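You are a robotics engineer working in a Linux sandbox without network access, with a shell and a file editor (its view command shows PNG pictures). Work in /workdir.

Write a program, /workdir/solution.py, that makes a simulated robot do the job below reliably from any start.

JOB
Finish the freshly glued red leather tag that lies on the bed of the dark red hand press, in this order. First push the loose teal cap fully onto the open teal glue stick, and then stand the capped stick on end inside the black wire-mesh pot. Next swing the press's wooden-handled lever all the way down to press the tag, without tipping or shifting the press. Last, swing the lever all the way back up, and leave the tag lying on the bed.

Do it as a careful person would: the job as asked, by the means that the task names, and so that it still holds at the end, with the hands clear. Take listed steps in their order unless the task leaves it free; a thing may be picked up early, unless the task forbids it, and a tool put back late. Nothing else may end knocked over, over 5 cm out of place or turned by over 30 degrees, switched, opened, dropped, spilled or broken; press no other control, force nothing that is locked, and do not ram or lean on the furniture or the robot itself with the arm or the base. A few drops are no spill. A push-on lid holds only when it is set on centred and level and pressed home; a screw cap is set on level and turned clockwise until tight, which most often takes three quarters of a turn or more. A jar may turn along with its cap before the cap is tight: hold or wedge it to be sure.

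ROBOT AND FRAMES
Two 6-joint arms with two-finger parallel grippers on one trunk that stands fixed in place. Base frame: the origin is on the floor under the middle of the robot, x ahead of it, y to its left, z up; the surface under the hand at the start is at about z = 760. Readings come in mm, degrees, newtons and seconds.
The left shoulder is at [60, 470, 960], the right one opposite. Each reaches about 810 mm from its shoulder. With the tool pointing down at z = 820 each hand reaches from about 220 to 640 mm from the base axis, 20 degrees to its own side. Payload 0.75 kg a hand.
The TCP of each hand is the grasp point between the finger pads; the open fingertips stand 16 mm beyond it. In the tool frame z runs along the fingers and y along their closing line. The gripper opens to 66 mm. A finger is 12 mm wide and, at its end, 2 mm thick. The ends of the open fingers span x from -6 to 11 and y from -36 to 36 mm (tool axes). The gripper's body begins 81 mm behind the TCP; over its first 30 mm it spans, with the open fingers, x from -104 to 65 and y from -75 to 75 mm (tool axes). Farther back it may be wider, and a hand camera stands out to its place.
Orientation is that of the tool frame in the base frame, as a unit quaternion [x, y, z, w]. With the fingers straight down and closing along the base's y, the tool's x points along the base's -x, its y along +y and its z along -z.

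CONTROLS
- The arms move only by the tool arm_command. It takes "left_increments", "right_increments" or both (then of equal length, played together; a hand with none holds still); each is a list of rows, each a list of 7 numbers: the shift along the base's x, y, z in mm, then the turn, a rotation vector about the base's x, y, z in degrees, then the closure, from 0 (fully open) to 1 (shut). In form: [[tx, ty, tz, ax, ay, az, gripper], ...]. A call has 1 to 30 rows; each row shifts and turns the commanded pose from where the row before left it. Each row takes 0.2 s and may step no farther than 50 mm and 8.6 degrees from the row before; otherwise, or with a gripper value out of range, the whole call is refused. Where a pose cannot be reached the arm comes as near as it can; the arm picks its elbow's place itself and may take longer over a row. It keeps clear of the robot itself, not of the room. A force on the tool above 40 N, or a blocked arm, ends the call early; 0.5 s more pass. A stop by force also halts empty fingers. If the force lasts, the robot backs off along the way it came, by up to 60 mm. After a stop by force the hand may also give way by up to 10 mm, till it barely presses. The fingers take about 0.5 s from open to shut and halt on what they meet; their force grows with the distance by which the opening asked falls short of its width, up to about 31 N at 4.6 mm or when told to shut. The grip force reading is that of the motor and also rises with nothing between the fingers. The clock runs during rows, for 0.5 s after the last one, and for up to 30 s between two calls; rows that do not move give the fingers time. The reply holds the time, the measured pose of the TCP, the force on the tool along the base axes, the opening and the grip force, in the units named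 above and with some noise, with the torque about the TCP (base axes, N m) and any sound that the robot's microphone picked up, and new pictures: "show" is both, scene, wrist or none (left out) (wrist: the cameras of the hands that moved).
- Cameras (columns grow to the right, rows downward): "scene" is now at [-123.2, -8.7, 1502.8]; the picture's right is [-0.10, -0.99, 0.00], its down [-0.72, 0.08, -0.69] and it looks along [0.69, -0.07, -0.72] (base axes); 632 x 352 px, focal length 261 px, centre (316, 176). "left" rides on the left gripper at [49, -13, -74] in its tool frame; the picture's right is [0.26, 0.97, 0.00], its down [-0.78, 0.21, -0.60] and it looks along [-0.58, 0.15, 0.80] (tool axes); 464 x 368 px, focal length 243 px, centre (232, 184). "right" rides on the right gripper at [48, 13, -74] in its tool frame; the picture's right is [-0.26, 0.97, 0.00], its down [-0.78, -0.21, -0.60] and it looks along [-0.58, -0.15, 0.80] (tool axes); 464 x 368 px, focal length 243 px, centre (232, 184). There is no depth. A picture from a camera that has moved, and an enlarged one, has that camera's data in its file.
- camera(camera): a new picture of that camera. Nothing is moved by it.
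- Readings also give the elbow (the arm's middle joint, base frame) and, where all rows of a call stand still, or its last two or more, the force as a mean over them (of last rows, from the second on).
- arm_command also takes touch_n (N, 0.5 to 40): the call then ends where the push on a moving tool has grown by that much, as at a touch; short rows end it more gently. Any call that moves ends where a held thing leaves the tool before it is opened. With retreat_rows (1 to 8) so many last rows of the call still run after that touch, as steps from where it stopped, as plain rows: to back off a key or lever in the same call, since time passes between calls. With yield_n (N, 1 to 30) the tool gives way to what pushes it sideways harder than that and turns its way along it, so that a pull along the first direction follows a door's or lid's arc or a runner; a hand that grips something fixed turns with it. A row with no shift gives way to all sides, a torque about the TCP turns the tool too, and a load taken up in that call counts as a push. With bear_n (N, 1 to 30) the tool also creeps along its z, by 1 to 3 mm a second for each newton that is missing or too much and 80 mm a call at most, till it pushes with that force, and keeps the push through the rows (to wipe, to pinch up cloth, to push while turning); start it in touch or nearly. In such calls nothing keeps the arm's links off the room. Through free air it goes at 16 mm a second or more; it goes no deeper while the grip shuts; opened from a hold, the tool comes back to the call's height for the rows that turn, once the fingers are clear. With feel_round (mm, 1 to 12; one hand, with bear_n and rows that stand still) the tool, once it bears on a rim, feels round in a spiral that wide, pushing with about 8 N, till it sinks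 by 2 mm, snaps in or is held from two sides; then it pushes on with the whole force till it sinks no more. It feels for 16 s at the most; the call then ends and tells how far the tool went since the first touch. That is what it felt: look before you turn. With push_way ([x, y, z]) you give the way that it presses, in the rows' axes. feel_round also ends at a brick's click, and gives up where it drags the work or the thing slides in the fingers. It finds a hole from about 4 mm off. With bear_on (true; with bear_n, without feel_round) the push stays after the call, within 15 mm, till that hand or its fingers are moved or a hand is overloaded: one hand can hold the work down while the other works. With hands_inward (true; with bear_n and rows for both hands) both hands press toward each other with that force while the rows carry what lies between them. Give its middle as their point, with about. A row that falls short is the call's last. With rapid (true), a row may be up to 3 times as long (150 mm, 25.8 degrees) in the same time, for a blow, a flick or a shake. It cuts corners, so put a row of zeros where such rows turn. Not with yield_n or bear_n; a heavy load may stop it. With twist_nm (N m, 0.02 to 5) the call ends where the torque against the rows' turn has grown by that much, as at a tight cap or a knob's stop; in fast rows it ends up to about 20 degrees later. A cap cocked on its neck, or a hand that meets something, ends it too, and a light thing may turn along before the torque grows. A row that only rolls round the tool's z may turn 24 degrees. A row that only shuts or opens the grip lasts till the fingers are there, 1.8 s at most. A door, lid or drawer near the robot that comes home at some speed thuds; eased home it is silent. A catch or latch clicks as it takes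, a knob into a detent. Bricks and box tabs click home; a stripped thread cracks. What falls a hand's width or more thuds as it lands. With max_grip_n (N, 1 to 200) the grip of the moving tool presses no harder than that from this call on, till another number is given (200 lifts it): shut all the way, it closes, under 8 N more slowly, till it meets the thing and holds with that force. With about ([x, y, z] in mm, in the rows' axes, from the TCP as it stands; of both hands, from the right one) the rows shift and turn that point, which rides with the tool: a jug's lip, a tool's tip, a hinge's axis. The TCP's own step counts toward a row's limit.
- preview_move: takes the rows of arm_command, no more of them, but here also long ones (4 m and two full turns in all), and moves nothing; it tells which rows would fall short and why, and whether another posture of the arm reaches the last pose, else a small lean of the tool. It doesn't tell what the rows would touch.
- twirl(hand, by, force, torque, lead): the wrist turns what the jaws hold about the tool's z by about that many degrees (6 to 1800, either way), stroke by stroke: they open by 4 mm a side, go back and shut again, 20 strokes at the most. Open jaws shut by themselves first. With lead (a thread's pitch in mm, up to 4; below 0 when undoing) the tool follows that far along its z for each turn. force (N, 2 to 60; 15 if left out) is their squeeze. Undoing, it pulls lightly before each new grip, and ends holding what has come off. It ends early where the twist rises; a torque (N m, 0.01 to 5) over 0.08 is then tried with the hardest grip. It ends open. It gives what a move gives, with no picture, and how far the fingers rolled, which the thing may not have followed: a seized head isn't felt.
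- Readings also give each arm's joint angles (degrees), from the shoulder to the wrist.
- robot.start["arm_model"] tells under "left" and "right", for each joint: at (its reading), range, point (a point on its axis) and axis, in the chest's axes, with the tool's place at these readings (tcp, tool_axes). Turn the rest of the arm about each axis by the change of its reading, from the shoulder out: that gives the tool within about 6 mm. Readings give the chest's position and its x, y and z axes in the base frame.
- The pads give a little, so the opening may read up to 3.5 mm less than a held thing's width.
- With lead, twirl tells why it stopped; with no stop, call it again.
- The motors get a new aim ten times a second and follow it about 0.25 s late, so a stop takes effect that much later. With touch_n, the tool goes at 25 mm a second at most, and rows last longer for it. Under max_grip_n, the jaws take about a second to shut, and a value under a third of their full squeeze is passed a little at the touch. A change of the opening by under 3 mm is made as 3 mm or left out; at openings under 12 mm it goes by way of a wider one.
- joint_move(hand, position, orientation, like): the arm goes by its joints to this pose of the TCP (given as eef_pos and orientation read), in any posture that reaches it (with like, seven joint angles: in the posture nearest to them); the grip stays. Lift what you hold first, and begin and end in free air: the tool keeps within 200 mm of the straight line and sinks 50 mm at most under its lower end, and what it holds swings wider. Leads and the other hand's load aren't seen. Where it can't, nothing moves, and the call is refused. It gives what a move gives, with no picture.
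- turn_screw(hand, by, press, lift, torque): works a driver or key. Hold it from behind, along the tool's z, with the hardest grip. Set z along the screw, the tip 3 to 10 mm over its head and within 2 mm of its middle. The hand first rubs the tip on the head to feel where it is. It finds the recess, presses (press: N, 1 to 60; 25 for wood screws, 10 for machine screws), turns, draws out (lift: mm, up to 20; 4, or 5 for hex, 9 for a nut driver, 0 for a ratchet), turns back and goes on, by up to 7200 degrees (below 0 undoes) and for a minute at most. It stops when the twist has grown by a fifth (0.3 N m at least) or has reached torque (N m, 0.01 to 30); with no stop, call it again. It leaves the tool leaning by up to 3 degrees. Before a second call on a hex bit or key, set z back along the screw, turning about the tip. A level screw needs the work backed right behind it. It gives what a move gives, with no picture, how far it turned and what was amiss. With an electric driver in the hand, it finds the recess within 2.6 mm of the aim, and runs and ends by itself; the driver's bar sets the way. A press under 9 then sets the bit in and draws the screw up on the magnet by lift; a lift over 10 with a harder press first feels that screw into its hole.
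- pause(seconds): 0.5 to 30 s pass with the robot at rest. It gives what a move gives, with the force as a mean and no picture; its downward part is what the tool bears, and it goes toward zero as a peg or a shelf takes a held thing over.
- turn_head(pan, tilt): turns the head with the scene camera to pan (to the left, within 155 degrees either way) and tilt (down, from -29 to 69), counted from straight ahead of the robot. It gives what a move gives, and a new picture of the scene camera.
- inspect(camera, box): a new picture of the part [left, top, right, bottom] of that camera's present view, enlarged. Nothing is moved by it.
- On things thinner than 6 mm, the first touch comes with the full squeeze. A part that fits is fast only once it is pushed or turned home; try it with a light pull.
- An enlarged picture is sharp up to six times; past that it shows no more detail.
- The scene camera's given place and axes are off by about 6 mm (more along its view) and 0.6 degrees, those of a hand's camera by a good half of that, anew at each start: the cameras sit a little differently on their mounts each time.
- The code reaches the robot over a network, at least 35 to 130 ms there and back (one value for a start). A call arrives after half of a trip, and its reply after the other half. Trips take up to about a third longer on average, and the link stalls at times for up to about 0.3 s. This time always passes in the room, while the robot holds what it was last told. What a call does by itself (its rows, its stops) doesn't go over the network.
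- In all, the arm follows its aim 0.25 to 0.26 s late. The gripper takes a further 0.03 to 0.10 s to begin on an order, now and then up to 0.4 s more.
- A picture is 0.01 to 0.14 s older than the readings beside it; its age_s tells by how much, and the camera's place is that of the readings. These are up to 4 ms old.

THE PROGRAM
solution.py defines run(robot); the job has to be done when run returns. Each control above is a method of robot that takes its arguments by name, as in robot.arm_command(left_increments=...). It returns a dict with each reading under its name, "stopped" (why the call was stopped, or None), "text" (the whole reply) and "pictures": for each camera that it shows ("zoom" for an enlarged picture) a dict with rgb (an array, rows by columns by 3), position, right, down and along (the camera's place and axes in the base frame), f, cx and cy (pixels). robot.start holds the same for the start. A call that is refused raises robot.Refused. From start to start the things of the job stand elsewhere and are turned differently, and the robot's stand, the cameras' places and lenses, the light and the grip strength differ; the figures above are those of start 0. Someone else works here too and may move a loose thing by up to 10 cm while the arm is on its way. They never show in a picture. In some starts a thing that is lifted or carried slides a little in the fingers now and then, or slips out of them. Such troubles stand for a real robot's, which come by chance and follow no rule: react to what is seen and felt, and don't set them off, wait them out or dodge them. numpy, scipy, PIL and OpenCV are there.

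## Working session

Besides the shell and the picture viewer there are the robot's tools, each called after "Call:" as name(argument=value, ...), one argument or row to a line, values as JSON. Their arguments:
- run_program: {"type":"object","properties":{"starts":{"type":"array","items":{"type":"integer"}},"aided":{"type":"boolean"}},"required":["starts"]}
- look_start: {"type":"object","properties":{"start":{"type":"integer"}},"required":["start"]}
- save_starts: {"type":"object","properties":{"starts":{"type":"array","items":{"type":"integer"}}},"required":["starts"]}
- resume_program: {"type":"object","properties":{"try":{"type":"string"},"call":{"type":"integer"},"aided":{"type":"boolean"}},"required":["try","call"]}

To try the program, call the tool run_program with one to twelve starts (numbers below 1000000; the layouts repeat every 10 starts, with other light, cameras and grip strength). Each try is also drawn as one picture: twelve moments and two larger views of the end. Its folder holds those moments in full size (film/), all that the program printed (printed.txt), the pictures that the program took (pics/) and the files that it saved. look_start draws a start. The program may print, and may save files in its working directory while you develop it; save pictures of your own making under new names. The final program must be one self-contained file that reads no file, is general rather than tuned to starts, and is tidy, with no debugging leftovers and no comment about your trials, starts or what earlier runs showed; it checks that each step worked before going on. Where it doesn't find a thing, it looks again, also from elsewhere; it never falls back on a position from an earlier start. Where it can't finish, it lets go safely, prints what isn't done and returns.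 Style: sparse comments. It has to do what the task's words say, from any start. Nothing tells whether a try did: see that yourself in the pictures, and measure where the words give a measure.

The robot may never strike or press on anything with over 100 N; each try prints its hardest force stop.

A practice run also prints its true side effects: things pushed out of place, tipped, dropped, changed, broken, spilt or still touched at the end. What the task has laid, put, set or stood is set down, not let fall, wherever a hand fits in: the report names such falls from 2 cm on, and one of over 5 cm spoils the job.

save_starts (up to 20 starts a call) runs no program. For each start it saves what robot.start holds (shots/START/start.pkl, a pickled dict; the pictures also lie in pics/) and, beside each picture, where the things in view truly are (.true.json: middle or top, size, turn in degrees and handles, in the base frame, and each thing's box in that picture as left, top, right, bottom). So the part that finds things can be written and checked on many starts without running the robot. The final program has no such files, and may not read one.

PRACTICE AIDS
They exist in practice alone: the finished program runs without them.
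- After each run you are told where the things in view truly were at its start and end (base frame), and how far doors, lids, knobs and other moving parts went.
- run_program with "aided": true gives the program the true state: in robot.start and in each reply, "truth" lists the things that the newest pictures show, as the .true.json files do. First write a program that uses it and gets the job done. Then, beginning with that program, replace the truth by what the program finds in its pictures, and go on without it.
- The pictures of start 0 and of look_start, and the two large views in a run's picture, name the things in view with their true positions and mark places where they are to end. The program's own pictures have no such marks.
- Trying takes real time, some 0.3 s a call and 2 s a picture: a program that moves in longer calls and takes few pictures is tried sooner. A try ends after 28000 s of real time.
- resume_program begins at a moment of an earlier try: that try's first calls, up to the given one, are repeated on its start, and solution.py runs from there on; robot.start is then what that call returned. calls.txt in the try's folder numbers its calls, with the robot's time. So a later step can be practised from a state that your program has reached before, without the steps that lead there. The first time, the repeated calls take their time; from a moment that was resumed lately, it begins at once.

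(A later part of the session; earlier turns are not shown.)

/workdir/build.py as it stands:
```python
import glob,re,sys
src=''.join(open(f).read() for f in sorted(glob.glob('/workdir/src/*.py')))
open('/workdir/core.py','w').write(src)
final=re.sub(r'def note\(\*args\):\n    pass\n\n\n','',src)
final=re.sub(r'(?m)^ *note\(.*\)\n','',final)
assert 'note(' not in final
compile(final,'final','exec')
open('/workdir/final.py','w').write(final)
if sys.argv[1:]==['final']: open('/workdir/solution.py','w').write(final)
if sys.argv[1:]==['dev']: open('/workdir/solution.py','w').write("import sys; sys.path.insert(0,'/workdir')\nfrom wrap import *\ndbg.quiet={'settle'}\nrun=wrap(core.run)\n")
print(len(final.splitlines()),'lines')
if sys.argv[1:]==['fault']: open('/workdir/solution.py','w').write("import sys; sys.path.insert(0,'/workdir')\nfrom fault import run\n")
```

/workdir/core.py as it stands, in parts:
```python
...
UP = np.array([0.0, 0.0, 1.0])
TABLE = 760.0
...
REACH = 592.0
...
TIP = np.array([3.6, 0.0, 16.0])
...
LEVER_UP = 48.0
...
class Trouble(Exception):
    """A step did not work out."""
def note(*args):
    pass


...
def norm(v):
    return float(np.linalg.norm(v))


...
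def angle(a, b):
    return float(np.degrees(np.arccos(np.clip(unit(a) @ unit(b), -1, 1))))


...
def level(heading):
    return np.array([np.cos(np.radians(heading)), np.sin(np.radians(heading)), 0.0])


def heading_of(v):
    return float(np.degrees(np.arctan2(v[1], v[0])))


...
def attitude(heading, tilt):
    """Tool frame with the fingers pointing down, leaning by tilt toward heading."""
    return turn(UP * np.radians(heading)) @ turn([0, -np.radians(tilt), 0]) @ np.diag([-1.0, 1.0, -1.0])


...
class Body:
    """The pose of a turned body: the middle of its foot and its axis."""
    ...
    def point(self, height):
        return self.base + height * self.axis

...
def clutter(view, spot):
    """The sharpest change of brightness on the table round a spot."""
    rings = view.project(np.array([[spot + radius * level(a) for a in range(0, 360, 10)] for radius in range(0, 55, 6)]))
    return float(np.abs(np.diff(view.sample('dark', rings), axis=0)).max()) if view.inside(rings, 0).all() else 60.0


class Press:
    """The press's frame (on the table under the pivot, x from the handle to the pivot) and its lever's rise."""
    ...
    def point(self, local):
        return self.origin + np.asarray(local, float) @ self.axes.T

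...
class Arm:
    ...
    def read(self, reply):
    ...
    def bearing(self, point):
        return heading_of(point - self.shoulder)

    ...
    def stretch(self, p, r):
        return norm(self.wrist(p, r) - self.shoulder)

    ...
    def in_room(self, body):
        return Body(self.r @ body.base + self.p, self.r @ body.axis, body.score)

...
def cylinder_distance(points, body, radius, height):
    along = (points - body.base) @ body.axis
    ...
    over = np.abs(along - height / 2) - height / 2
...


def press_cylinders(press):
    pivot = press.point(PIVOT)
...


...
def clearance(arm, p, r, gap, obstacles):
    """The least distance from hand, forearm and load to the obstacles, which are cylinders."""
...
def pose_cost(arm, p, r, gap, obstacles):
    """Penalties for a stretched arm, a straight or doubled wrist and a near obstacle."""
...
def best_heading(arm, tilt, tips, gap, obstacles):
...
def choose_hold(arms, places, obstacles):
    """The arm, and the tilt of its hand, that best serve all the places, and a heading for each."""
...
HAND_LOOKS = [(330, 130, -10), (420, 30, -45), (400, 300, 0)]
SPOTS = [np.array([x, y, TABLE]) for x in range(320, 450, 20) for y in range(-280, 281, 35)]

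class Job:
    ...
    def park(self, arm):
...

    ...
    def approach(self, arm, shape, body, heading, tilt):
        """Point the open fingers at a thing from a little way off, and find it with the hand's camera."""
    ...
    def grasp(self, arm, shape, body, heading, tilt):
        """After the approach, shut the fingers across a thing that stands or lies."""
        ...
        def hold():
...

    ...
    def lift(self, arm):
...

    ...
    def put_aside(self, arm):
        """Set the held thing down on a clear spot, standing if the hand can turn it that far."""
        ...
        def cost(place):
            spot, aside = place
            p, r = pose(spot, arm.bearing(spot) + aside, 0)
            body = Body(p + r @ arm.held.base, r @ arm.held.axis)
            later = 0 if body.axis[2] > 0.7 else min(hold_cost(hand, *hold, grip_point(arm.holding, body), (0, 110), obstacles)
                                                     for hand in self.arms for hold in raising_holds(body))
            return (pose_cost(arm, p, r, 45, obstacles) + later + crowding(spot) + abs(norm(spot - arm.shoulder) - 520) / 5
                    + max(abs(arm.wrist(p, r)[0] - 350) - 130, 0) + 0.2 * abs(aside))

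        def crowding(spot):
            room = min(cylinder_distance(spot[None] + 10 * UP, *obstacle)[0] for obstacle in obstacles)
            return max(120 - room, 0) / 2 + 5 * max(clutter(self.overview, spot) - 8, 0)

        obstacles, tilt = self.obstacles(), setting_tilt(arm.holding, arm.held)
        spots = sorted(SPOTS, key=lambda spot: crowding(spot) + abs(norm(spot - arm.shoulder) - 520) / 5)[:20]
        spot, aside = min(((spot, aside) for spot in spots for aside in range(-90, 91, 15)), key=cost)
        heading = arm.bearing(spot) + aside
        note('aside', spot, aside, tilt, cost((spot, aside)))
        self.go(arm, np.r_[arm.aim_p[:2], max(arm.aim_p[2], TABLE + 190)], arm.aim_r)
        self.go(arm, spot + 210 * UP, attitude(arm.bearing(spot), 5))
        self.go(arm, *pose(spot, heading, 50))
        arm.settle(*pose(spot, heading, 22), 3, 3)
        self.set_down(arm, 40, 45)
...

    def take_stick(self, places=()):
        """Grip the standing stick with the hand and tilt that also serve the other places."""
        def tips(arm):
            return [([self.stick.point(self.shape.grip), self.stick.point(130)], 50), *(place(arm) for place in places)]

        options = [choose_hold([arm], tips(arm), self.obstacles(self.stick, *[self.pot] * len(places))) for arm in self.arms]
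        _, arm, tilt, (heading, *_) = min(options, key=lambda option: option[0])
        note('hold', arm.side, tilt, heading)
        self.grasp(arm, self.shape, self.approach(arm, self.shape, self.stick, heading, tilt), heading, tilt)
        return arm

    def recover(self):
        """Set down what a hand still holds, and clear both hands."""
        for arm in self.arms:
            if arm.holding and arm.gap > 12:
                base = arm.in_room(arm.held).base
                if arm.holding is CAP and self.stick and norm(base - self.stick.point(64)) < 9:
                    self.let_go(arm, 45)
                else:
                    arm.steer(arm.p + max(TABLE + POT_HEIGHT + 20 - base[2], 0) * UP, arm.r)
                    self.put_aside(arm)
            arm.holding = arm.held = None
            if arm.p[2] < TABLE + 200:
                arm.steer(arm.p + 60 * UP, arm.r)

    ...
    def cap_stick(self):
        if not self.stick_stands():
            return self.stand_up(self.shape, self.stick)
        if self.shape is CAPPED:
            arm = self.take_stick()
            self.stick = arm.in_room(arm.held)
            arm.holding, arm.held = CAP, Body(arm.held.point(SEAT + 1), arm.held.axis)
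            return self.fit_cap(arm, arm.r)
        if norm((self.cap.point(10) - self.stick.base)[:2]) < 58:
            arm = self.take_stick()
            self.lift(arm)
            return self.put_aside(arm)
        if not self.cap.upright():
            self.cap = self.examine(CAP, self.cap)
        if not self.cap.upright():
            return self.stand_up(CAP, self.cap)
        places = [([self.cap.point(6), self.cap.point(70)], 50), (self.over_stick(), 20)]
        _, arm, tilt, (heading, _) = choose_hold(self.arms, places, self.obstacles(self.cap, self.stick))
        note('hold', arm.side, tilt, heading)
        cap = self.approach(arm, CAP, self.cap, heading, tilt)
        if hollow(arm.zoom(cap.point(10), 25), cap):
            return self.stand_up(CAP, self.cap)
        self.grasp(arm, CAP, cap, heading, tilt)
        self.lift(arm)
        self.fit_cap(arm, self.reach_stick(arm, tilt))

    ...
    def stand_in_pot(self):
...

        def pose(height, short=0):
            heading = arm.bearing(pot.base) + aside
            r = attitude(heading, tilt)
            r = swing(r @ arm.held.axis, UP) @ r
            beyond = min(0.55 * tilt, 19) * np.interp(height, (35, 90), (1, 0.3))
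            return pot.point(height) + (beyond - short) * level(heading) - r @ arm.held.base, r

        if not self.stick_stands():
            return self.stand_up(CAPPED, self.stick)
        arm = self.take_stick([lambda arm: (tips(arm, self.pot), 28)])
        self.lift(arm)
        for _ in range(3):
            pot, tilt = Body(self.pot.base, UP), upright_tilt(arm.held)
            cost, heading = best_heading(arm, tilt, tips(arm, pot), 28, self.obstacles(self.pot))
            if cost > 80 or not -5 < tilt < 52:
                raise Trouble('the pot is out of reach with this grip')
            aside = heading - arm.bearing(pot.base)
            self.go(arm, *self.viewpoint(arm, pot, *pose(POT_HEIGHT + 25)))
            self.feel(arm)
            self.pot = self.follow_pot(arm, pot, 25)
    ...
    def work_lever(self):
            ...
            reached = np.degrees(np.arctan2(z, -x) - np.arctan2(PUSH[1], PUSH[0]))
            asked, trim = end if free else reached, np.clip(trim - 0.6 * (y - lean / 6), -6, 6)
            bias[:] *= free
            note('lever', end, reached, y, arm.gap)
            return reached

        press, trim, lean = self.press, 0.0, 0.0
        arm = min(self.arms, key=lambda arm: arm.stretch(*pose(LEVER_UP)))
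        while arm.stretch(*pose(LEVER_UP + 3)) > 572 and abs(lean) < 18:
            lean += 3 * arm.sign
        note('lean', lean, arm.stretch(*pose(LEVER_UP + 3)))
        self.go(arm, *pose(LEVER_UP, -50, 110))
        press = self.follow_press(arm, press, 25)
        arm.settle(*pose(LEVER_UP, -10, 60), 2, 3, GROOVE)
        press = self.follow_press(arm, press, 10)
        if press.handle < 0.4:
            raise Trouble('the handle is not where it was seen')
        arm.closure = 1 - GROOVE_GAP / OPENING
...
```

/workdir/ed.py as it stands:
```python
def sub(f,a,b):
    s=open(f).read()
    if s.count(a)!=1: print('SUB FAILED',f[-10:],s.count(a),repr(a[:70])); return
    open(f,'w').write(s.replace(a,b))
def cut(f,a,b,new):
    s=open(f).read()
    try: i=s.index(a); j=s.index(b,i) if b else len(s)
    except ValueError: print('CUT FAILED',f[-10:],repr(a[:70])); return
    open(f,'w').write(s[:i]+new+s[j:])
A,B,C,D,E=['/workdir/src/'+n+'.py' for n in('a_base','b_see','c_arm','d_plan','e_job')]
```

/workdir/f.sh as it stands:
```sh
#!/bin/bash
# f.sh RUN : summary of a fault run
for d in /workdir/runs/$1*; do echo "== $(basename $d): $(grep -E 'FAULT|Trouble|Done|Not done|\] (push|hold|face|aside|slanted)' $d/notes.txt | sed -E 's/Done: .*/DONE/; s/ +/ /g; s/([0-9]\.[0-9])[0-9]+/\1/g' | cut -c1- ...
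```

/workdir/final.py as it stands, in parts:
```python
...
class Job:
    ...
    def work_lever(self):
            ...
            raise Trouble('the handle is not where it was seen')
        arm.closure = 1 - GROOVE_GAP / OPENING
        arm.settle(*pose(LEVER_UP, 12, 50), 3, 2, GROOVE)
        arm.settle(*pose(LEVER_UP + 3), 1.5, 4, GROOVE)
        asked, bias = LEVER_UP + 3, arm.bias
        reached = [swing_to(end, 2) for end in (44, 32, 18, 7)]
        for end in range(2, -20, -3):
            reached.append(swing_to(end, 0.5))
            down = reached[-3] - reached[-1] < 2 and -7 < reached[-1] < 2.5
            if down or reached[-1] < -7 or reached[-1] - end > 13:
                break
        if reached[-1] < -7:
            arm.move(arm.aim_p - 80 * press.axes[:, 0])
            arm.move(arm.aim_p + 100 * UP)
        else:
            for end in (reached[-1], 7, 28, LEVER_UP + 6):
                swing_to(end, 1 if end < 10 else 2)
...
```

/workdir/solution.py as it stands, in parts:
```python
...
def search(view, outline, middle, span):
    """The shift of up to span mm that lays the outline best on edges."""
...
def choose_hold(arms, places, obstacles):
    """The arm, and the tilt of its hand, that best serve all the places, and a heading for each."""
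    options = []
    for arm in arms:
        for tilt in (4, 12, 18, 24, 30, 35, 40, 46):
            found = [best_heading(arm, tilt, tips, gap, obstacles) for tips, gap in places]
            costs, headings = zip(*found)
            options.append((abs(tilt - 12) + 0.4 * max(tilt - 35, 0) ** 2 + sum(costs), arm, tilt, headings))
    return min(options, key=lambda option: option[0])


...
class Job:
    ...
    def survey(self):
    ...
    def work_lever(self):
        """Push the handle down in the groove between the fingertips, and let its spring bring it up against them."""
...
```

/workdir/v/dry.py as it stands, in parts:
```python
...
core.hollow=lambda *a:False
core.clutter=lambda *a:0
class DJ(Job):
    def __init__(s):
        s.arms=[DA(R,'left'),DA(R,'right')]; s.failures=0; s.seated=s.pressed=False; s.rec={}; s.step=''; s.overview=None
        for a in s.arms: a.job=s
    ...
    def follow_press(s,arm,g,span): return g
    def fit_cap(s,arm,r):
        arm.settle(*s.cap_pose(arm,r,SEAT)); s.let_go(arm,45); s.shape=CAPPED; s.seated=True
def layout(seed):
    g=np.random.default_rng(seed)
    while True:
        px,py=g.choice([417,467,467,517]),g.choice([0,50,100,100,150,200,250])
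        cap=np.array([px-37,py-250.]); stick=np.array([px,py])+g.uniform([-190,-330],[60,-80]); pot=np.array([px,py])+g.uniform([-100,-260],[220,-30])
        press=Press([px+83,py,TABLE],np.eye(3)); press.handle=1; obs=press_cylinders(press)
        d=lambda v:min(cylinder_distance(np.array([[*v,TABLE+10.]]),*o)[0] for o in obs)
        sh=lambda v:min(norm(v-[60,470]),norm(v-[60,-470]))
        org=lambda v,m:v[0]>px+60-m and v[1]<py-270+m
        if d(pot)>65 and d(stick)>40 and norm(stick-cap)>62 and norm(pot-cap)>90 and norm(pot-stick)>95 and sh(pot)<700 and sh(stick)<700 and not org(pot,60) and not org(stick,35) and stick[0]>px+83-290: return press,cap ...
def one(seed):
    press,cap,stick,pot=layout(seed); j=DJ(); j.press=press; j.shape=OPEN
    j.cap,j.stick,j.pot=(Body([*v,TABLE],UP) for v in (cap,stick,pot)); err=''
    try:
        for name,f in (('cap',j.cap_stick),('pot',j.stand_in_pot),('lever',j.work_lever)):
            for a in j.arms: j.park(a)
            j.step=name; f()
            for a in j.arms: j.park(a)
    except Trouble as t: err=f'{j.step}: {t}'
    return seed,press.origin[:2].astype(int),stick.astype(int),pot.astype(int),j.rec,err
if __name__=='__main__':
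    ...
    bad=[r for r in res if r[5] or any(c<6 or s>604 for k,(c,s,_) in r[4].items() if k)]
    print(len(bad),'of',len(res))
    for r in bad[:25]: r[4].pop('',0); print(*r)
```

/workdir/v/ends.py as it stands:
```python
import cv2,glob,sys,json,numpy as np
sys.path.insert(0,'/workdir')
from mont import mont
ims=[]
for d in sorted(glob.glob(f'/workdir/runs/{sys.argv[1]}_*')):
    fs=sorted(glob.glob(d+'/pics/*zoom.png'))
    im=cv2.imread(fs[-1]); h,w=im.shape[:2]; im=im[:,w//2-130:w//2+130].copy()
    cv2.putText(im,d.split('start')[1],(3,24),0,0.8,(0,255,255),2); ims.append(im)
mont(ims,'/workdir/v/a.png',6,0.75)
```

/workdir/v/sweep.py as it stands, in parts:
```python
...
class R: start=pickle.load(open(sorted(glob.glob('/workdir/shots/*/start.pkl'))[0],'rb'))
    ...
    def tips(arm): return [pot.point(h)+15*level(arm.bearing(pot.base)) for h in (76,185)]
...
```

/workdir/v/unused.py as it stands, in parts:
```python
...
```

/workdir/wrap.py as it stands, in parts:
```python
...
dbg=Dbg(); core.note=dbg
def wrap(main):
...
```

```bash
cd /workdir && cat > v/dry2.py <<'E'
import sys; sys.path.insert(0,'/workdir/v'); sys.path.insert(0,'/workdir')
import dry,traceback
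from dry import *
old=DJ.log; seen=set()
def log(s,arm,p,r,st):
    before=s.rec.get(s.step,(999,0,0)); old(s,arm,p,r,st); c,m,_=s.rec[s.step]
    if (c<6 and c<before[0]) or (m>604 and m>before[1]):
        fr=[f'{f.name}:{f.lineno}' for f in traceback.extract_stack() if f.filename.endswith('core.py')]
        last[(s.step,c<6,tuple(fr))]=(p.astype(int),int(angle(-r[:,2],UP)),int(heading_of(r[:,2])),c,m)
DJ.log=log
for seed in map(int,sys.argv[1:]):
    last={}; print(one(seed)[:4])
    for k,v in last.items(): print('  ',k,v)
E
python3 v/dry2.py 155 122 33 41 4 173 34
```

```text
(155, array([500, 100]), array([ 412, -228]), array([599,  64]))
   ('pot', False, ('stand_in_pot:1432', 'take_stick:1278', 'grasp:1154', 'move:710')) (array([ 408, -220,  845]), 46, -63, 83, 630)
   ('pot', False, ('stand_in_pot:1433', 'lift:1175', 'move:710')) (array([ 408, -220,  880]), 46, -63, 83, 632)
(122, array([500, 100]), array([ 420, -211]), array([607,  52]))
   ('pot', False, ('stand_in_pot:1432', 'take_stick:1278', 'grasp:1154', 'move:710')) (array([ 415, -203,  845]), 46, -62, 74, 618)
   ('pot', False, ('stand_in_pot:1433', 'lift:1175', 'move:710')) (array([ 415, -203,  880]), 46, -62, 74, 620)
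(33, array([600, 200]), array([ 527, -124]), array([585,  39]))
   ('pot', False, ('stand_in_pot:1433', 'lift:1175', 'move:710')) (array([ 522, -117,  880]), 45, -51, 50, 606)
(41, array([550, 150]), array([ 294, -148]), array([576,  25]))
   ('pot', True, ('stand_in_pot:1452', 'set_down:1196', 'move:710')) (array([586,  19, 851]), 35, -30, 1, 589)
(4, array([600, 100]), array([569,   2]), array([473, -19]))
   ('cap', False, ('cap_stick:1321', 'reach_stick:1346', 'go:1023')) (array([553,  21, 897]), 25, 42, 23, 623)
(173, array([600, 250]), array([551, 141]), array([452,  91]))
   ('cap', True, ('cap_stick:1319', 'grasp:1154', 'move:710')) (array([480,   0, 782]), 11, -48, 0, 589)
(34, array([600,   0]), array([ 404, -162]), array([ 617, -194]))
   ('lever', False, ('work_lever:1481', 'move:710')) (array([ 507,  -26, 1018]), 21, 55, 189, 608)
   ('lever', False, ('work_lever:1486', 'move:710')) (array([ 525,  -23, 1023]), 21, 55, 189, 625)
   ('lever', False, ('work_lever:1500', 'swing_to:1466')) (array([542,  -8, 976]), 21, 55, 160, 629)
   ('lever', False, ('work_lever:1502', 'move:710')) (array([ 526,  -32, 1050]), 21, 55, 160, 631)
```

```bash
cd /workdir
cat > v/e2.py <<'E'
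import sys; sys.path.insert(0,'/workdir')
from ed import *
s=open(E).read()
a=s.index("    def take_stick(self, places=()):"); b=s.index("    def recover(self):")
s=s[:a]+'''    def at_stick(self):
        return [self.stick.point(self.shape.grip), self.stick.point(130)], 50

    def take_stick(self, hold=None):
        _, arm, tilt, (heading, *_) = hold or choose_hold(self.arms, [self.at_stick()], self.obstacles(self.stick))
        note('hold', arm.side, tilt, heading)
        self.grasp(arm, self.shape, self.approach(arm, self.shape, self.stick, heading, tilt), heading, tilt)
        return arm

    def shift_stick(self):
        """Stand the stick on a clear spot that both hands reach."""
        arm = self.take_stick()
        self.lift(arm)
        self.put_aside(arm)

'''+s[b:]
open(E,'w').write(s)
sub(E,"""            arm = self.take_stick()
            self.lift(arm)
            return self.put_aside(arm)
""","""            return self.shift_stick()
""")
sub(E,"""        _, arm, tilt, (heading, _) = choose_hold(self.arms, places, self.obstacles(self.cap, self.stick))
        note('hold', arm.side, tilt, heading)
""","""        obstacles = self.obstacles(self.cap, self.stick)
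        cost, arm, tilt, (heading, _) = choose_hold(self.arms, places, obstacles)
        note('hold', arm.side, tilt, heading, cost)
        if cost > AWKWARD + choose_hold(self.arms, places[:1], obstacles)[0]:
            return self.shift_stick()
""")
sub(E,"""        arm = self.take_stick([lambda arm: (tips(arm, self.pot), 28)])
        self.lift(arm)
""","""        hold = best_hold(self.at_stick())
        if hold[0] > AWKWARD + best_hold()[0]:
            return self.shift_stick()
        arm = self.take_stick(hold)
        self.lift(arm)
""")
sub(E,"""        def pose(height, short=0):
""","""        def best_hold(*places):
            obstacles = self.obstacles(self.stick, self.pot)
            holds = [choose_hold([arm], [*places, (tips(arm, self.pot), 28)], obstacles) for arm in self.arms]
            return min(holds, key=lambda hold: hold[0])

        def pose(height, short=0):
""")
sub(E,"SPOTS = [","AWKWARD = 70\nSPOTS = [")
sub(E,"""            return (pose_cost(arm, p, r, 45, obstacles) + later + crowding(spot) + abs(norm(spot - arm.shoulder) - 520) / 5
""","""            return (pose_cost(arm, p, r, 45, obstacles) + later + drawbacks(spot)
""")
sub(E,"""        def crowding(spot):
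            room = min(cylinder_distance(spot[None] + 10 * UP, *obstacle)[0] for obstacle in obstacles)
            return max(120 - room, 0) / 2 + 5 * max(clutter(self.overview, spot) - 8, 0)
""","""        def drawbacks(spot):
            room = min(cylinder_distance(spot[None] + 10 * UP, *obstacle)[0] for obstacle in obstacles)
            farthest = max(norm(spot - hand.shoulder) for hand in self.arms)
            return (max(120 - room, 0) / 2 + 5 * max(clutter(self.overview, spot) - 8, 0)
                    + abs(norm(spot - arm.shoulder) - 520) / 5 + max(farthest - 690, 0) / 2)
""")
sub(E,"sorted(SPOTS, key=lambda spot: crowding(spot) + abs(norm(spot - arm.shoulder) - 520) / 5)[:20]","sorted(SPOTS, key=drawbacks)[:20]")
sub(E,"""        while arm.stretch(*pose(LEVER_UP + 3)) > 572 and abs(lean) < 18:
""","""        while arm.stretch(*pose(LEVER_UP + 3)) > (572 if abs(lean) < 18 else REACH) and abs(lean) < 30:
""")
E
python3 v/e2.py && python3 build.py && python3 v/unused.py && python3 - <<'E'
s=open('/workdir/v/dry.py').read()
s=s.replace("    def fit_cap(s,arm,r):","""    def shift_stick(s):
        st=s.step; s.step='shift'; s.shifts+=st[0]; Job.shift_stick(s); s.stick=s.dropped; s.step=st
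        for a in s.arms: s.park(a)
        if len(s.shifts)>3: raise Trouble('loop')
        (s.cap_stick if st=='cap' else s.stand_in_pot)()
    def let_go(s,arm,gap):
        s.dropped=Body([*arm.in_room(arm.held).base[:2],TABLE],UP); Job.let_go(s,arm,gap)
    def fit_cap(s,arm,r):""").replace("s.rec={};","s.rec={}; s.shifts='';").replace("s.seated=True\n","s.seated=True; s.cap=None\n")
s=s.replace("j.rec,err","j.rec,err,j.shifts").replace("print(len(bad),'of',len(res))","print(len(bad),'of',len(res),'shifts',[(r[0],r[6]) for r in res if r[6]])")
s=s.replace("core.clutter=lambda *a:0","core.clutter=lambda v,spot:0")
s=s.replace("def layout(seed):\n","""REAL=[(467,100,470,-64,571,-29),(467,100,336,-11,524,-69),(467,100,478,-99,566,-23),(467,100,465,-86,589,-89),(467,50,372,-107,509,-94),(517,150,356,16,534,11),(467,150,354,52,507,0),(467,200,309,-57,649,154),(467,100,353,-113,454,-46),(467,100,417,-35,582,-33)]
def layout(seed):
    if seed<0:
        v=np.array(REAL[seed],float); press=Press([v[0]+83,v[1],TABLE],np.eye(3)); press.handle=1
        return press,v[:2]-[37,250],v[2:4],v[4:]
""")
open('/workdir/v/dry.py','w').write(s)
E
time python3 v/dry.py -10 500
```

```text
1529 lines
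unused def run
write-only attrs []
long lines []
triple blank []
9 of 510 shifts [(33, 'p'), (122, 'p'), (155, 'p'), (173, 'c'), (302, 'p')]
4 [600 100] [569   2] [473 -19] {'cap': (16, 623, 'r'), 'pot': (7, 591, 'r'), 'lever': (69, 586, 'l')}  
41 [550 150] [ 294 -148] [576  25] {'cap': (77, 499, 'r'), 'pot': (1, 594, 'l'), 'lever': (143, 572, 'l')}  
217 [550 250] [458 102] [577  68] {'cap': (54, 593, 'l'), 'pot': (2, 593, 'l'), 'lever': (180, 522, 'l')}  
261 [600 200] [553  45] [426  29] {'cap': (28, 609, 'r'), 'pot': (36, 594, 'l'), 'lever': (99, 581, 'l')}  
269 [600 100] [530  -3] [426 -40] {'cap': (28, 610, 'r'), 'pot': (20, 591, 'r'), 'lever': (87, 586, 'l')}  
299 [550 150] [508  18] [606  33] {'cap': (37, 611, 'r'), 'pot': (35, 592, 'l')} pot: the pot is out of reach with this grip 
363 [550  50] [505 -39] [ 580 -109] {'cap': (5, 587, 'r'), 'pot': (18, 559, 'r'), 'lever': (170, 579, 'l')}  
376 [550 150] [340 -67] [581  29] {'cap': (82, 499, 'r'), 'pot': (88, 492, 'l')} pot: the pot is out of reach with this grip 
391 [550 250] [280 168] [383  87] {'cap': (30, 605, 'r'), 'pot': (41, 500, 'l'), 'lever': (94, 522, 'l')}  
real	4m28.672s
user	8m49.066s
sys	0m0.209s
```

```bash
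cd /workdir && cat > v/dry3.py <<'E'
import sys; sys.path.insert(0,'/workdir/v'); sys.path.insert(0,'/workdir')
from dry import *
for seed in map(int,sys.argv[1:]):
    press,cap,stick,xy=layout(seed); j=DJ(); pot=Body([*xy,TABLE],UP); obs=press_cylinders(press); print(seed,xy)
    for arm in j.arms:
        tips=[pot.point(h)+15*level(arm.bearing(pot.base)) for h in (76,185)]
        for tilt in (30,35,40,46,50):
            c,h=best_heading(arm,tilt,tips,28,obs); r=attitude(h,tilt)
            print('  ',arm.side,tilt,int(c),int(h-arm.bearing(pot.base)),[(int(arm.stretch(t-r@TIP,r)),int(clearance(arm,t-r@TIP,r,28,obs))) for t in tips])
E
python3 v/dry3.py 376 299
```

```text
376 [581.1196045   29.32816027]
   left 30 143 0 [(596, 8), (617, 77)]
   left 35 80 10 [(581, 0), (601, 78)]
   left 40 73 20 [(573, 2), (591, 84)]
   left 46 33 30 [(570, 16), (586, 76)]
   left 50 32 30 [(562, 16), (576, 69)]
   right 30 342 0 [(634, 71), (655, 104)]
   right 35 246 0 [(618, 72), (637, 103)]
   right 40 154 0 [(602, 72), (619, 103)]
   right 46 48 0 [(584, 72), (599, 102)]
   right 50 6 0 [(573, 72), (587, 102)]
299 [606.94804441  33.46137914]
   left 30 231 0 [(613, 7), (634, 91)]
   left 35 135 0 [(596, 4), (615, 83)]
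   left 40 82 -10 [(582, 0), (600, 74)]
   left 46 60 -20 [(574, 7), (589, 69)]
   left 50 30 -30 [(579, 18), (592, 73)]
   right 30 453 0 [(656, 75), (676, 116)]
   right 35 357 0 [(639, 75), (657, 114)]
   right 40 265 0 [(623, 75), (640, 112)]
   right 46 160 0 [(605, 75), (620, 110)]
   right 50 94 0 [(595, 75), (608, 109)]
```

```bash
cd /workdir && cat > v/e3.py <<'E'
import sys; sys.path.insert(0,'/workdir')
from ed import *
sub(D,"""            options.append((abs(tilt - 12) + 0.4 * max(tilt - 35, 0) ** 2 + sum(costs), arm, tilt, headings))
""","""            total = sum(cost + 2 * max(cost - 60, 0) for cost in costs)
            options.append((total + abs(tilt - 12) + 0.4 * max(tilt - 35, 0) ** 2, arm, tilt, headings))
""")
E
python3 v/e3.py && python3 build.py && python3 v/dry2.py 376 299 41 217 363 4 2>&1 | cut -c1-150
cat > trial.py <<'E'
"""Practice only: forces rare branches (relay of the stick, lever with the far arm) by start number."""
from wrap import *
import re
def main(robot):
    start=int(re.search(r'start(\d+)',os.getcwd()).group(1)); J=core.Job
    if start<520:
        job=J(robot); job.survey(); arms=job.arms; job.arms=[arms[1]]
        try: job.work_lever()
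        except core.Trouble as t: print('Trouble',t)
        job.arms=arms; job.survey(); print('Done',job.pressed,job.press.rise)
        return
    name='stand_in_pot' if start<540 else 'cap_stick'; old=getattr(J,name); n=[0]
    def once(self):
        n[0]+=1
        return self.shift_stick() if n[0]==1 else old(self)
    setattr(J,name,once)
    try: core.run(robot)
    finally: setattr(J,name,old)
dbg.quiet={'settle'}
run=wrap(main)
E
printf "import sys; sys.path.insert(0,'/workdir')\nfrom trial import run\n" > solution.py
```

```text
1530 lines
(376, array([550, 150]), array([340, -67]), array([581,  29]))
(299, array([550, 150]), array([508,  18]), array([606,  33]))
   ('cap', False, ('cap_stick:1330', 'reach_stick:1355', 'go:1025')) (array([492,  38, 897]), 19, 47, 57, 611)
   ('pot', True, ('stand_in_pot:1469', 'set_down:1198', 'move:710')) (array([612,  24, 849]), 46, -58, 3, 583)
(41, array([550, 150]), array([ 294, -148]), array([576,  25]))
(217, array([550, 250]), array([458, 102]), array([577,  68]))
   ('pot', True, ('stand_in_pot:1449', 'take_stick:1280', 'approach:1135', 'go:1025')) (array([424, 134, 904]), 34, -42, 2, 412)
(363, array([550,  50]), array([505, -39]), array([ 580, -109]))
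   ('cap', True, ('cap_stick:1330', 'reach_stick:1355', 'go:1025')) (array([491, -18, 897]), 14, 44, 5, 587)
(4, array([600, 100]), array([569,   2]), array([473, -19]))
   ('cap', False, ('cap_stick:1330', 'reach_stick:1355', 'go:1025')) (array([553,  21, 897]), 25, 42, 23, 623)
```

Call:
run_program(
  starts=[504,514,527,532,545],
)

```text
start 504: the program ran to its end; ended at 69 s after 38 calls; force stops 0; side effects: none; picture: runs/046_start504/film.png
truly, at the start (base frame, mm): glue stick middle [372.0, -107.0, 797.0], turned -122.0 degrees; tool pot middle [509.0, -94.0, 809.0], turned 0.0 degrees; press lever middle [491.0, 50.0, 902.0], turned to -48.0 degrees (shut -48.0, open 1.0); glue cap middle [430.0, -200.0, 770.0], turned -90.0 degrees; red leather blank middle [498.0, 50.0, 791.0], turned -90.0 degrees; embossing press middle [467.0, 50.0, 792.0], turned -90.0 degrees; torn envelope middle [547.0, -240.0, 782.0], turned -90.0 degrees; purple gem jar middle [542.0, -297.0, 782.0], turned -90.0 degrees; topaz gem jar middle [562.0, -297.0, 782.0], turned -90.0 degrees; amber gem jar middle [582.0, -297.0, 782.0], turned -90.0 degrees; ribbon slide middle [557.0, -352.0, 763.0], turned -90.0 degrees; mauve gem jar middle [602.0, -297.0, 782.0], turned -90.0 degrees
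truly, at the end (base frame, mm): glue stick middle [372.0, -107.0, 797.0], turned -122.0 degrees; tool pot middle [509.0, -94.0, 809.0], turned 0.0 degrees; press lever middle [491.0, 50.0, 902.0], turned to -48.0 degrees (shut -48.0, open 1.0); microfibre cloth middle [387.0, 433.0, 763.0], its own corners [[265.0, 559.0, 763.0], [260.0, 320.0, 764.0], [502.0, 313.0, 763.0], [506.0, 551.0, 763.0]], 100% lying open; glue cap middle [430.0, -200.0, 770.0], turned -90.0 degrees; purple gem jar middle [542.0, -297.0, 782.0], turned -90.0 degrees; torn envelope middle [547.0, -240.0, 782.0], turned -90.0 degrees; topaz gem jar middle [562.0, -297.0, 782.0], turned -90.0 degrees; gold star snap box middle [557.0, -405.0, 773.0], turned -91.0 degrees
truly, parts that move: press lever turns from -48 (shut) to 1 (open) degrees: -48 at the start, -48 to 0.2 on the way, -48 at the end; teal setter grip slides from 0 (shut) to 40 (open) mm: -0 at the start, -0 to -0 on the way, -0 at the end

start 514: the program ran to its end; ended at 72 s after 39 calls; force stops 0; side effects: none; picture: runs/046_start514/film.png
truly, at the start (base frame, mm): glue stick middle [372.0, -107.0, 797.0], turned -122.0 degrees; tool pot middle [509.0, -94.0, 809.0], turned 0.0 degrees; press lever middle [491.0, 50.0, 902.0], turned to -48.0 degrees (shut -48.0, open 1.0); glue cap middle [430.0, -200.0, 770.0], turned -90.0 degrees; red leather blank middle [498.0, 50.0, 791.0], turned -90.0 degrees; embossing press middle [467.0, 50.0, 792.0], turned -90.0 degrees; torn envelope middle [547.0, -240.0, 782.0], turned -90.0 degrees; purple gem jar middle [542.0, -297.0, 782.0], turned -90.0 degrees; topaz gem jar middle [562.0, -297.0, 782.0], turned -90.0 degrees; amber gem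 jar middle [582.0, -297.0, 782.0], turned -90.0 degrees; mauve gem jar middle [602.0, -297.0, 782.0], turned -90.0 degrees
truly, at the end (base frame, mm): glue stick middle [372.0, -107.0, 797.0], turned -122.0 degrees; tool pot middle [509.0, -94.0, 809.0], turned 0.0 degrees; press lever middle [491.0, 50.0, 902.0], turned to -48.0 degrees (shut -48.0, open 1.0); microfibre cloth middle [387.0, 433.0, 763.0], its own corners [[265.0, 559.0, 763.0], [260.0, 320.0, 764.0], [502.0, 313.0, 763.0], [506.0, 551.0, 763.0]], 100% lying open; glue cap middle [430.0, -200.0, 770.0], turned -90.0 degrees; purple gem jar middle [542.0, -297.0, 782.0], turned -90.0 degrees; torn envelope middle [547.0, -240.0, 782.0], turned -90.0 degrees; topaz gem jar middle [562.0, -297.0, 782.0], turned -90.0 degrees; gold star snap box middle [557.0, -405.0, 773.0], turned -91.0 degrees
truly, parts that move: press lever turns from -48 (shut) to 1 (open) degrees: -48 at the start, -48 to 0.3 on the way, -48 at the end

start 527: the program ran to its end; ended at 234 s after 185 calls; force stops 0; side effects: none; picture: runs/046_start527/film.png
truly, at the start (base frame, mm): glue stick middle [309.0, -57.0, 797.0], turned -66.0 degrees; tool pot middle [649.0, 154.0, 809.0], turned -123.0 degrees; press lever middle [491.0, 200.0, 902.0], turned to -48.0 degrees (shut -48.0, open 1.0); glue cap middle [430.0, -50.0, 770.0], turned -90.0 degrees; red leather blank middle [498.0, 200.0, 791.0], turned -90.0 degrees; embossing press middle [467.0, 200.0, 792.0], turned -90.0 degrees; torn envelope middle [547.0, -90.0, 782.0], turned -90.0 degrees; purple gem jar middle [542.0, -147.0, 782.0], turned -90.0 degrees; topaz gem jar middle [562.0, -147.0, 782.0], turned -90.0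 degrees; amber gem jar middle [582.0, -147.0, 782.0], turned -90.0 degrees; ribbon slide middle [557.0, -202.0, 763.0], turned -90.0 degrees
truly, at the end (base frame, mm): glue stick middle [667.0, 141.0, 801.0], turned -43.0 degrees; tool pot middle [648.0, 153.0, 809.0], turned -123.0 degrees; press lever middle [491.0, 200.0, 902.0], turned to -48.0 degrees (shut -48.0, open 1.0); red leather blank middle [498.0, 200.0, 791.0], turned -90.0 degrees; embossing press middle [467.0, 200.0, 792.0], turned -90.0 degrees; eyelet pot lid middle [549.0, -311.0, 788.0], turned -90.0 degrees; microfibre cloth middle [387.0, 583.0, 763.0], its own corners [[265.0, 709.0, 763.0], [260.0, 470.0, 764.0], [502.0, 463.0, 763.0], [506.0, 701.0, 763.0]], 100% lying open; gold star snap box middle [557.0, -255.0, 773.0], turned -91.0 degrees
truly, parts that move: press lever turns from -48 (shut) to 1 (open) degrees: -48 at the start, -48 to 0.3 on the way, -48 at the end; teal setter grip slides from 0 (shut) to 40 (open) mm: -0 at the start, -0 to -0 on the way, -0 at the end; red setter grip slides from 0 (shut) to 40 (open) mm: -0 at the start, -0 to -0 on the way, -0 at the end

start 532: the program ran to its end; ended at 238 s after 198 calls; force stops 0; side effects: none; picture: runs/046_start532/film.png
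truly, at the start (base frame, mm): glue stick middle [478.0, -99.0, 797.0], turned -105.0 degrees; tool pot middle [566.0, -23.0, 809.0], turned -150.0 degrees; press lever middle [491.0, 100.0, 902.0], turned to -48.0 degrees (shut -48.0, open 1.0); glue cap middle [430.0, -150.0, 770.0], turned -90.0 degrees; red leather blank middle [498.0, 100.0, 791.0], turned -90.0 degrees; embossing press middle [467.0, 100.0, 792.0], turned -90.0 degrees; torn envelope middle [547.0, -190.0, 782.0], turned -90.0 degrees; purple gem jar middle [542.0, -247.0, 782.0], turned -90.0 degrees; topaz gem jar middle [562.0, -247.0, 782.0], turned -90.0 degrees
truly, at the end (base frame, mm): glue stick middle [582.0, -7.0, 801.0], turned -85.0 degrees; tool pot middle [566.0, -23.0, 809.0], turned -150.0 degrees; press lever middle [491.0, 100.0, 902.0], turned to -48.0 degrees (shut -48.0, open 1.0); microfibre cloth middle [387.0, 483.0, 763.0], its own corners [[265.0, 609.0, 763.0], [260.0, 370.0, 764.0], [502.0, 363.0, 763.0], [506.0, 602.0, 763.0]], 100% lying open; eyelet pot lid middle [549.0, -411.0, 788.0], turned -90.0 degrees; purple gem jar middle [542.0, -247.0, 782.0], turned -90.0 degrees; gold star snap box middle [557.0, -355.0, 773.0], turned -91.0 degrees; ribbon slide middle [557.0, -302.0, 763.0], turned -90.0 degrees; red leather blank middle [498.0, 100.0, 791.0], turned -90.0 degrees
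truly, parts that move: press lever turns from -48 (shut) to 1 (open) degrees: -48 at the start, -48 to 0.3 on the way, -48 at the end; organiser lid turns from 0 (shut) to 144 (open) degrees: 144.1 at the start, 144.1 to 144.1 on the way, 144.1 at the end

start 545: the program ran to its end; ended at 237 s after 184 calls; force stops 0; side effects: none; picture: runs/046_start545/film.png
truly, at the start (base frame, mm): glue stick middle [356.0, 16.0, 797.0], turned -97.0 degrees; tool pot middle [534.0, 11.0, 809.0], turned 151.0 degrees; press lever middle [541.0, 150.0, 902.0], turned to -48.0 degrees (shut -48.0, open 1.0); glue cap middle [480.0, -100.0, 770.0], turned -90.0 degrees; red leather blank middle [548.0, 150.0, 791.0], turned -90.0 degrees; embossing press middle [517.0, 150.0, 792.0], turned -90.0 degrees; torn envelope middle [597.0, -140.0, 782.0], turned -90.0 degrees
truly, at the end (base frame, mm): glue stick middle [552.0, -5.0, 801.0], turned -83.0 degrees; tool pot middle [534.0, 11.0, 809.0], turned 151.0 degrees; press lever middle [541.0, 150.0, 902.0], turned to -48.0 degrees (shut -48.0, open 1.0); microfibre cloth middle [437.0, 533.0, 763.0], its own corners [[315.0, 659.0, 763.0], [310.0, 420.0, 764.0], [552.0, 413.0, 763.0], [556.0, 651.0, 763.0]], 100% lying open
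truly, parts that move: press lever turns from -48 (shut) to 1 (open) degrees: -48 at the start, -48 to 0.3 on the way, -48 at the end; teal setter grip slides from 0 (shut) to 40 (open) mm: -0 at the start, -0 to -0 on the way, -0 at the end; red setter grip slides from 0 (shut) to 40 (open) mm: -0 at the start, -0 to -0 on the way, -0 at the end
```

```bash
cd /workdir && ./f.sh 046 60; grep -h -E '\] (lean|lever)' runs/046_start504/notes.txt runs/046_start514/notes.txt | cut -c1-60 | tr '\n' '|'
```

```text
== 046_start504: Done True 47.6|
== 046_start514: Done True 47.7|
== 046_start527: [8] hold right 12 48.0 0.0|[12] face 0.9 23.7|[43] push 12 ['snap']|[53] hold left 12 -63.4|[70] aside [320. 35. 760.] 0 12.3 4.9|[96] hold left 35 -47.6|DONE|
== 046_start532: [8] hold right 12 42.4 0.0|[12] face 0.7 29.2|[46] push 12 ['snap']|[56] hold right 12 42.9|[79] aside [320. -70. 760.] 0 11.7 0.5|[103] hold right 35 37.9|DONE|
== 046_start545: [8] hold left 12 -57.0|[23] aside [340. -70. 760.] 0 12.0 24.0|[50] hold right 12 41.0 0.0|[54] face 0.6 30.4|[85] push 12 ['snap']|[95] hold left 35 -62.2|DONE|
[8] lean -27.0 588.04|[21] lever 44 45.66 -9.14 13.7|[22] lever 32 34.0 -2.28 14.0|[23] lever 18 20.79 -2.05 14.0|[24] lever 7 10.07 -2.0 14.0|[25] lever 2 5.54 -2.6 14.0|[26] lever -1 3.1 -3.13 14.0|[27] lever -4 1.99 -2.16 14.0|[28] lever -7 1.87 -1.69 14.6|[29] lever 1.87 2.08 -3.87 13.7|[30] lever 7 6.88 -9.93 14.0|[31] lever 28 29.29 -8.47 13.7|[32] lever 54.0 51.97 -9.79 13.7|[8] lean -27.0 591.14|[21] lever 44 44.8 -6.75 13.6|[22] lever 32 33.58 -3.88 13.9|[23] lever 18 20.0 -4.89 13.9|[24] lever 7 8.99 -4.57 13.9|[25] lever 2 4.96 -4.39 13.9|[26] lever -1 2.35 -4.44 13.9|[27] lever -4 0.17 -4.23 13.9|[28] lever -7 -0.19 -4.02 14.9|[29] lever -10 -0.19 -4.35 14.9|[30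] lever -0.19 0.25 -5.07 15.2|[31] lever 7 7.33 -4.65 13.3|[32] lever 28 28.97 -4.19 12.7|[33] lever 54.0 51.52 -9.88 12.4|
```

```bash
cd /workdir && python3 - <<'E'
import glob,re,numpy as np
v=[]
for f in sorted(glob.glob('runs/04*/notes.txt')):
    r=[float(m[1]) for m in re.finditer(r'\] lever \S+ (\S+)',open(f).read())]
    if r: v.append(min(r))
print(np.round(sorted(v),1), np.mean(v), np.std(v))
E
sed -n '/^    def cap_stick/,/^    def stick_stands/p;/^    def stand_in_pot/,/^        for _ in range(3)/p' final.py
```

```text
[-1.2 -1.  -1.  -0.9 -0.8 -0.8 -0.7 -0.7 -0.6 -0.6 -0.5 -0.5 -0.5 -0.5
 -0.3 -0.3 -0.2 -0.2 -0.2 -0.2 -0.   0.1  1.9  6.6] -0.1254166666666667 1.5149669390415386
    def cap_stick(self):
        if not self.stick_stands():
            return self.stand_up(self.shape, self.stick)
        if self.shape is CAPPED:
            arm = self.take_stick()
            self.stick = arm.in_room(arm.held)
            arm.holding, arm.held = CAP, Body(arm.held.point(SEAT + 1), arm.held.axis)
            return self.fit_cap(arm, arm.r)
        if norm((self.cap.point(10) - self.stick.base)[:2]) < 58:
            return self.shift_stick()
        if not self.cap.upright():
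            self.cap = self.examine(CAP, self.cap)
        if not self.cap.upright():
            return self.stand_up(CAP, self.cap)
        places = [([self.cap.point(6), self.cap.point(70)], 50), (self.over_stick(), 20)]
        obstacles = self.obstacles(self.cap, self.stick)
        cost, arm, tilt, (heading, _) = choose_hold(self.arms, places, obstacles)
        if cost > AWKWARD + choose_hold(self.arms, places[:1], obstacles)[0]:
            return self.shift_stick()
        cap = self.approach(arm, CAP, self.cap, heading, tilt)
        if hollow(arm.zoom(cap.point(10), 25), cap):
            return self.stand_up(CAP, self.cap)
        self.grasp(arm, CAP, cap, heading, tilt)
        self.lift(arm)
        self.fit_cap(arm, self.reach_stick(arm, tilt))

    def stick_stands(self):
    def stand_in_pot(self):
        def tips(arm, pot):
            return [pot.point(height) + 15 * level(arm.bearing(pot.base)) for height in (76, 185)]

        def best_hold(*places):
            obstacles = self.obstacles(self.stick, self.pot)
            holds = [choose_hold([arm], [*places, (tips(arm, self.pot), 28)], obstacles) for arm in self.arms]
            return min(holds, key=lambda hold: hold[0])

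        def pose(height, short=0):
            heading = arm.bearing(pot.base) + aside
            r = attitude(heading, tilt)
            r = swing(r @ arm.held.axis, UP) @ r
            beyond = min(0.55 * tilt, 19) * np.interp(height, (35, 90), (1, 0.3))
            return pot.point(height) + (beyond - short) * level(heading) - r @ arm.held.base, r

        if not self.stick_stands():
            return self.stand_up(CAPPED, self.stick)
        hold = best_hold(self.at_stick())
        if hold[0] > AWKWARD + best_hold()[0]:
            return self.shift_stick()
        arm = self.take_stick(hold)
        self.lift(arm)
        for _ in range(3):
```

```bash
cd /workdir && sed -i 's/and -7 < reached\[-1\] < 2.5/and -7 < reached[-1] < 3.5/' src/e_job.py && python3 build.py final && python3 v/unused.py && rm -rf v/src_047 && cp -r src v/src_047 && cp final.py v/final_047.py && cmp solution.py v/final_047.py && grep -n -E "open\(|import |pickle|json|truth|note" solution.py
```

```text
1530 lines
unused def run
write-only attrs []
long lines []
triple blank []
2:import cv2
3:import numpy as np
4:from scipy.optimize import least_squares
5:from scipy.spatial.transform import Rotation
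```

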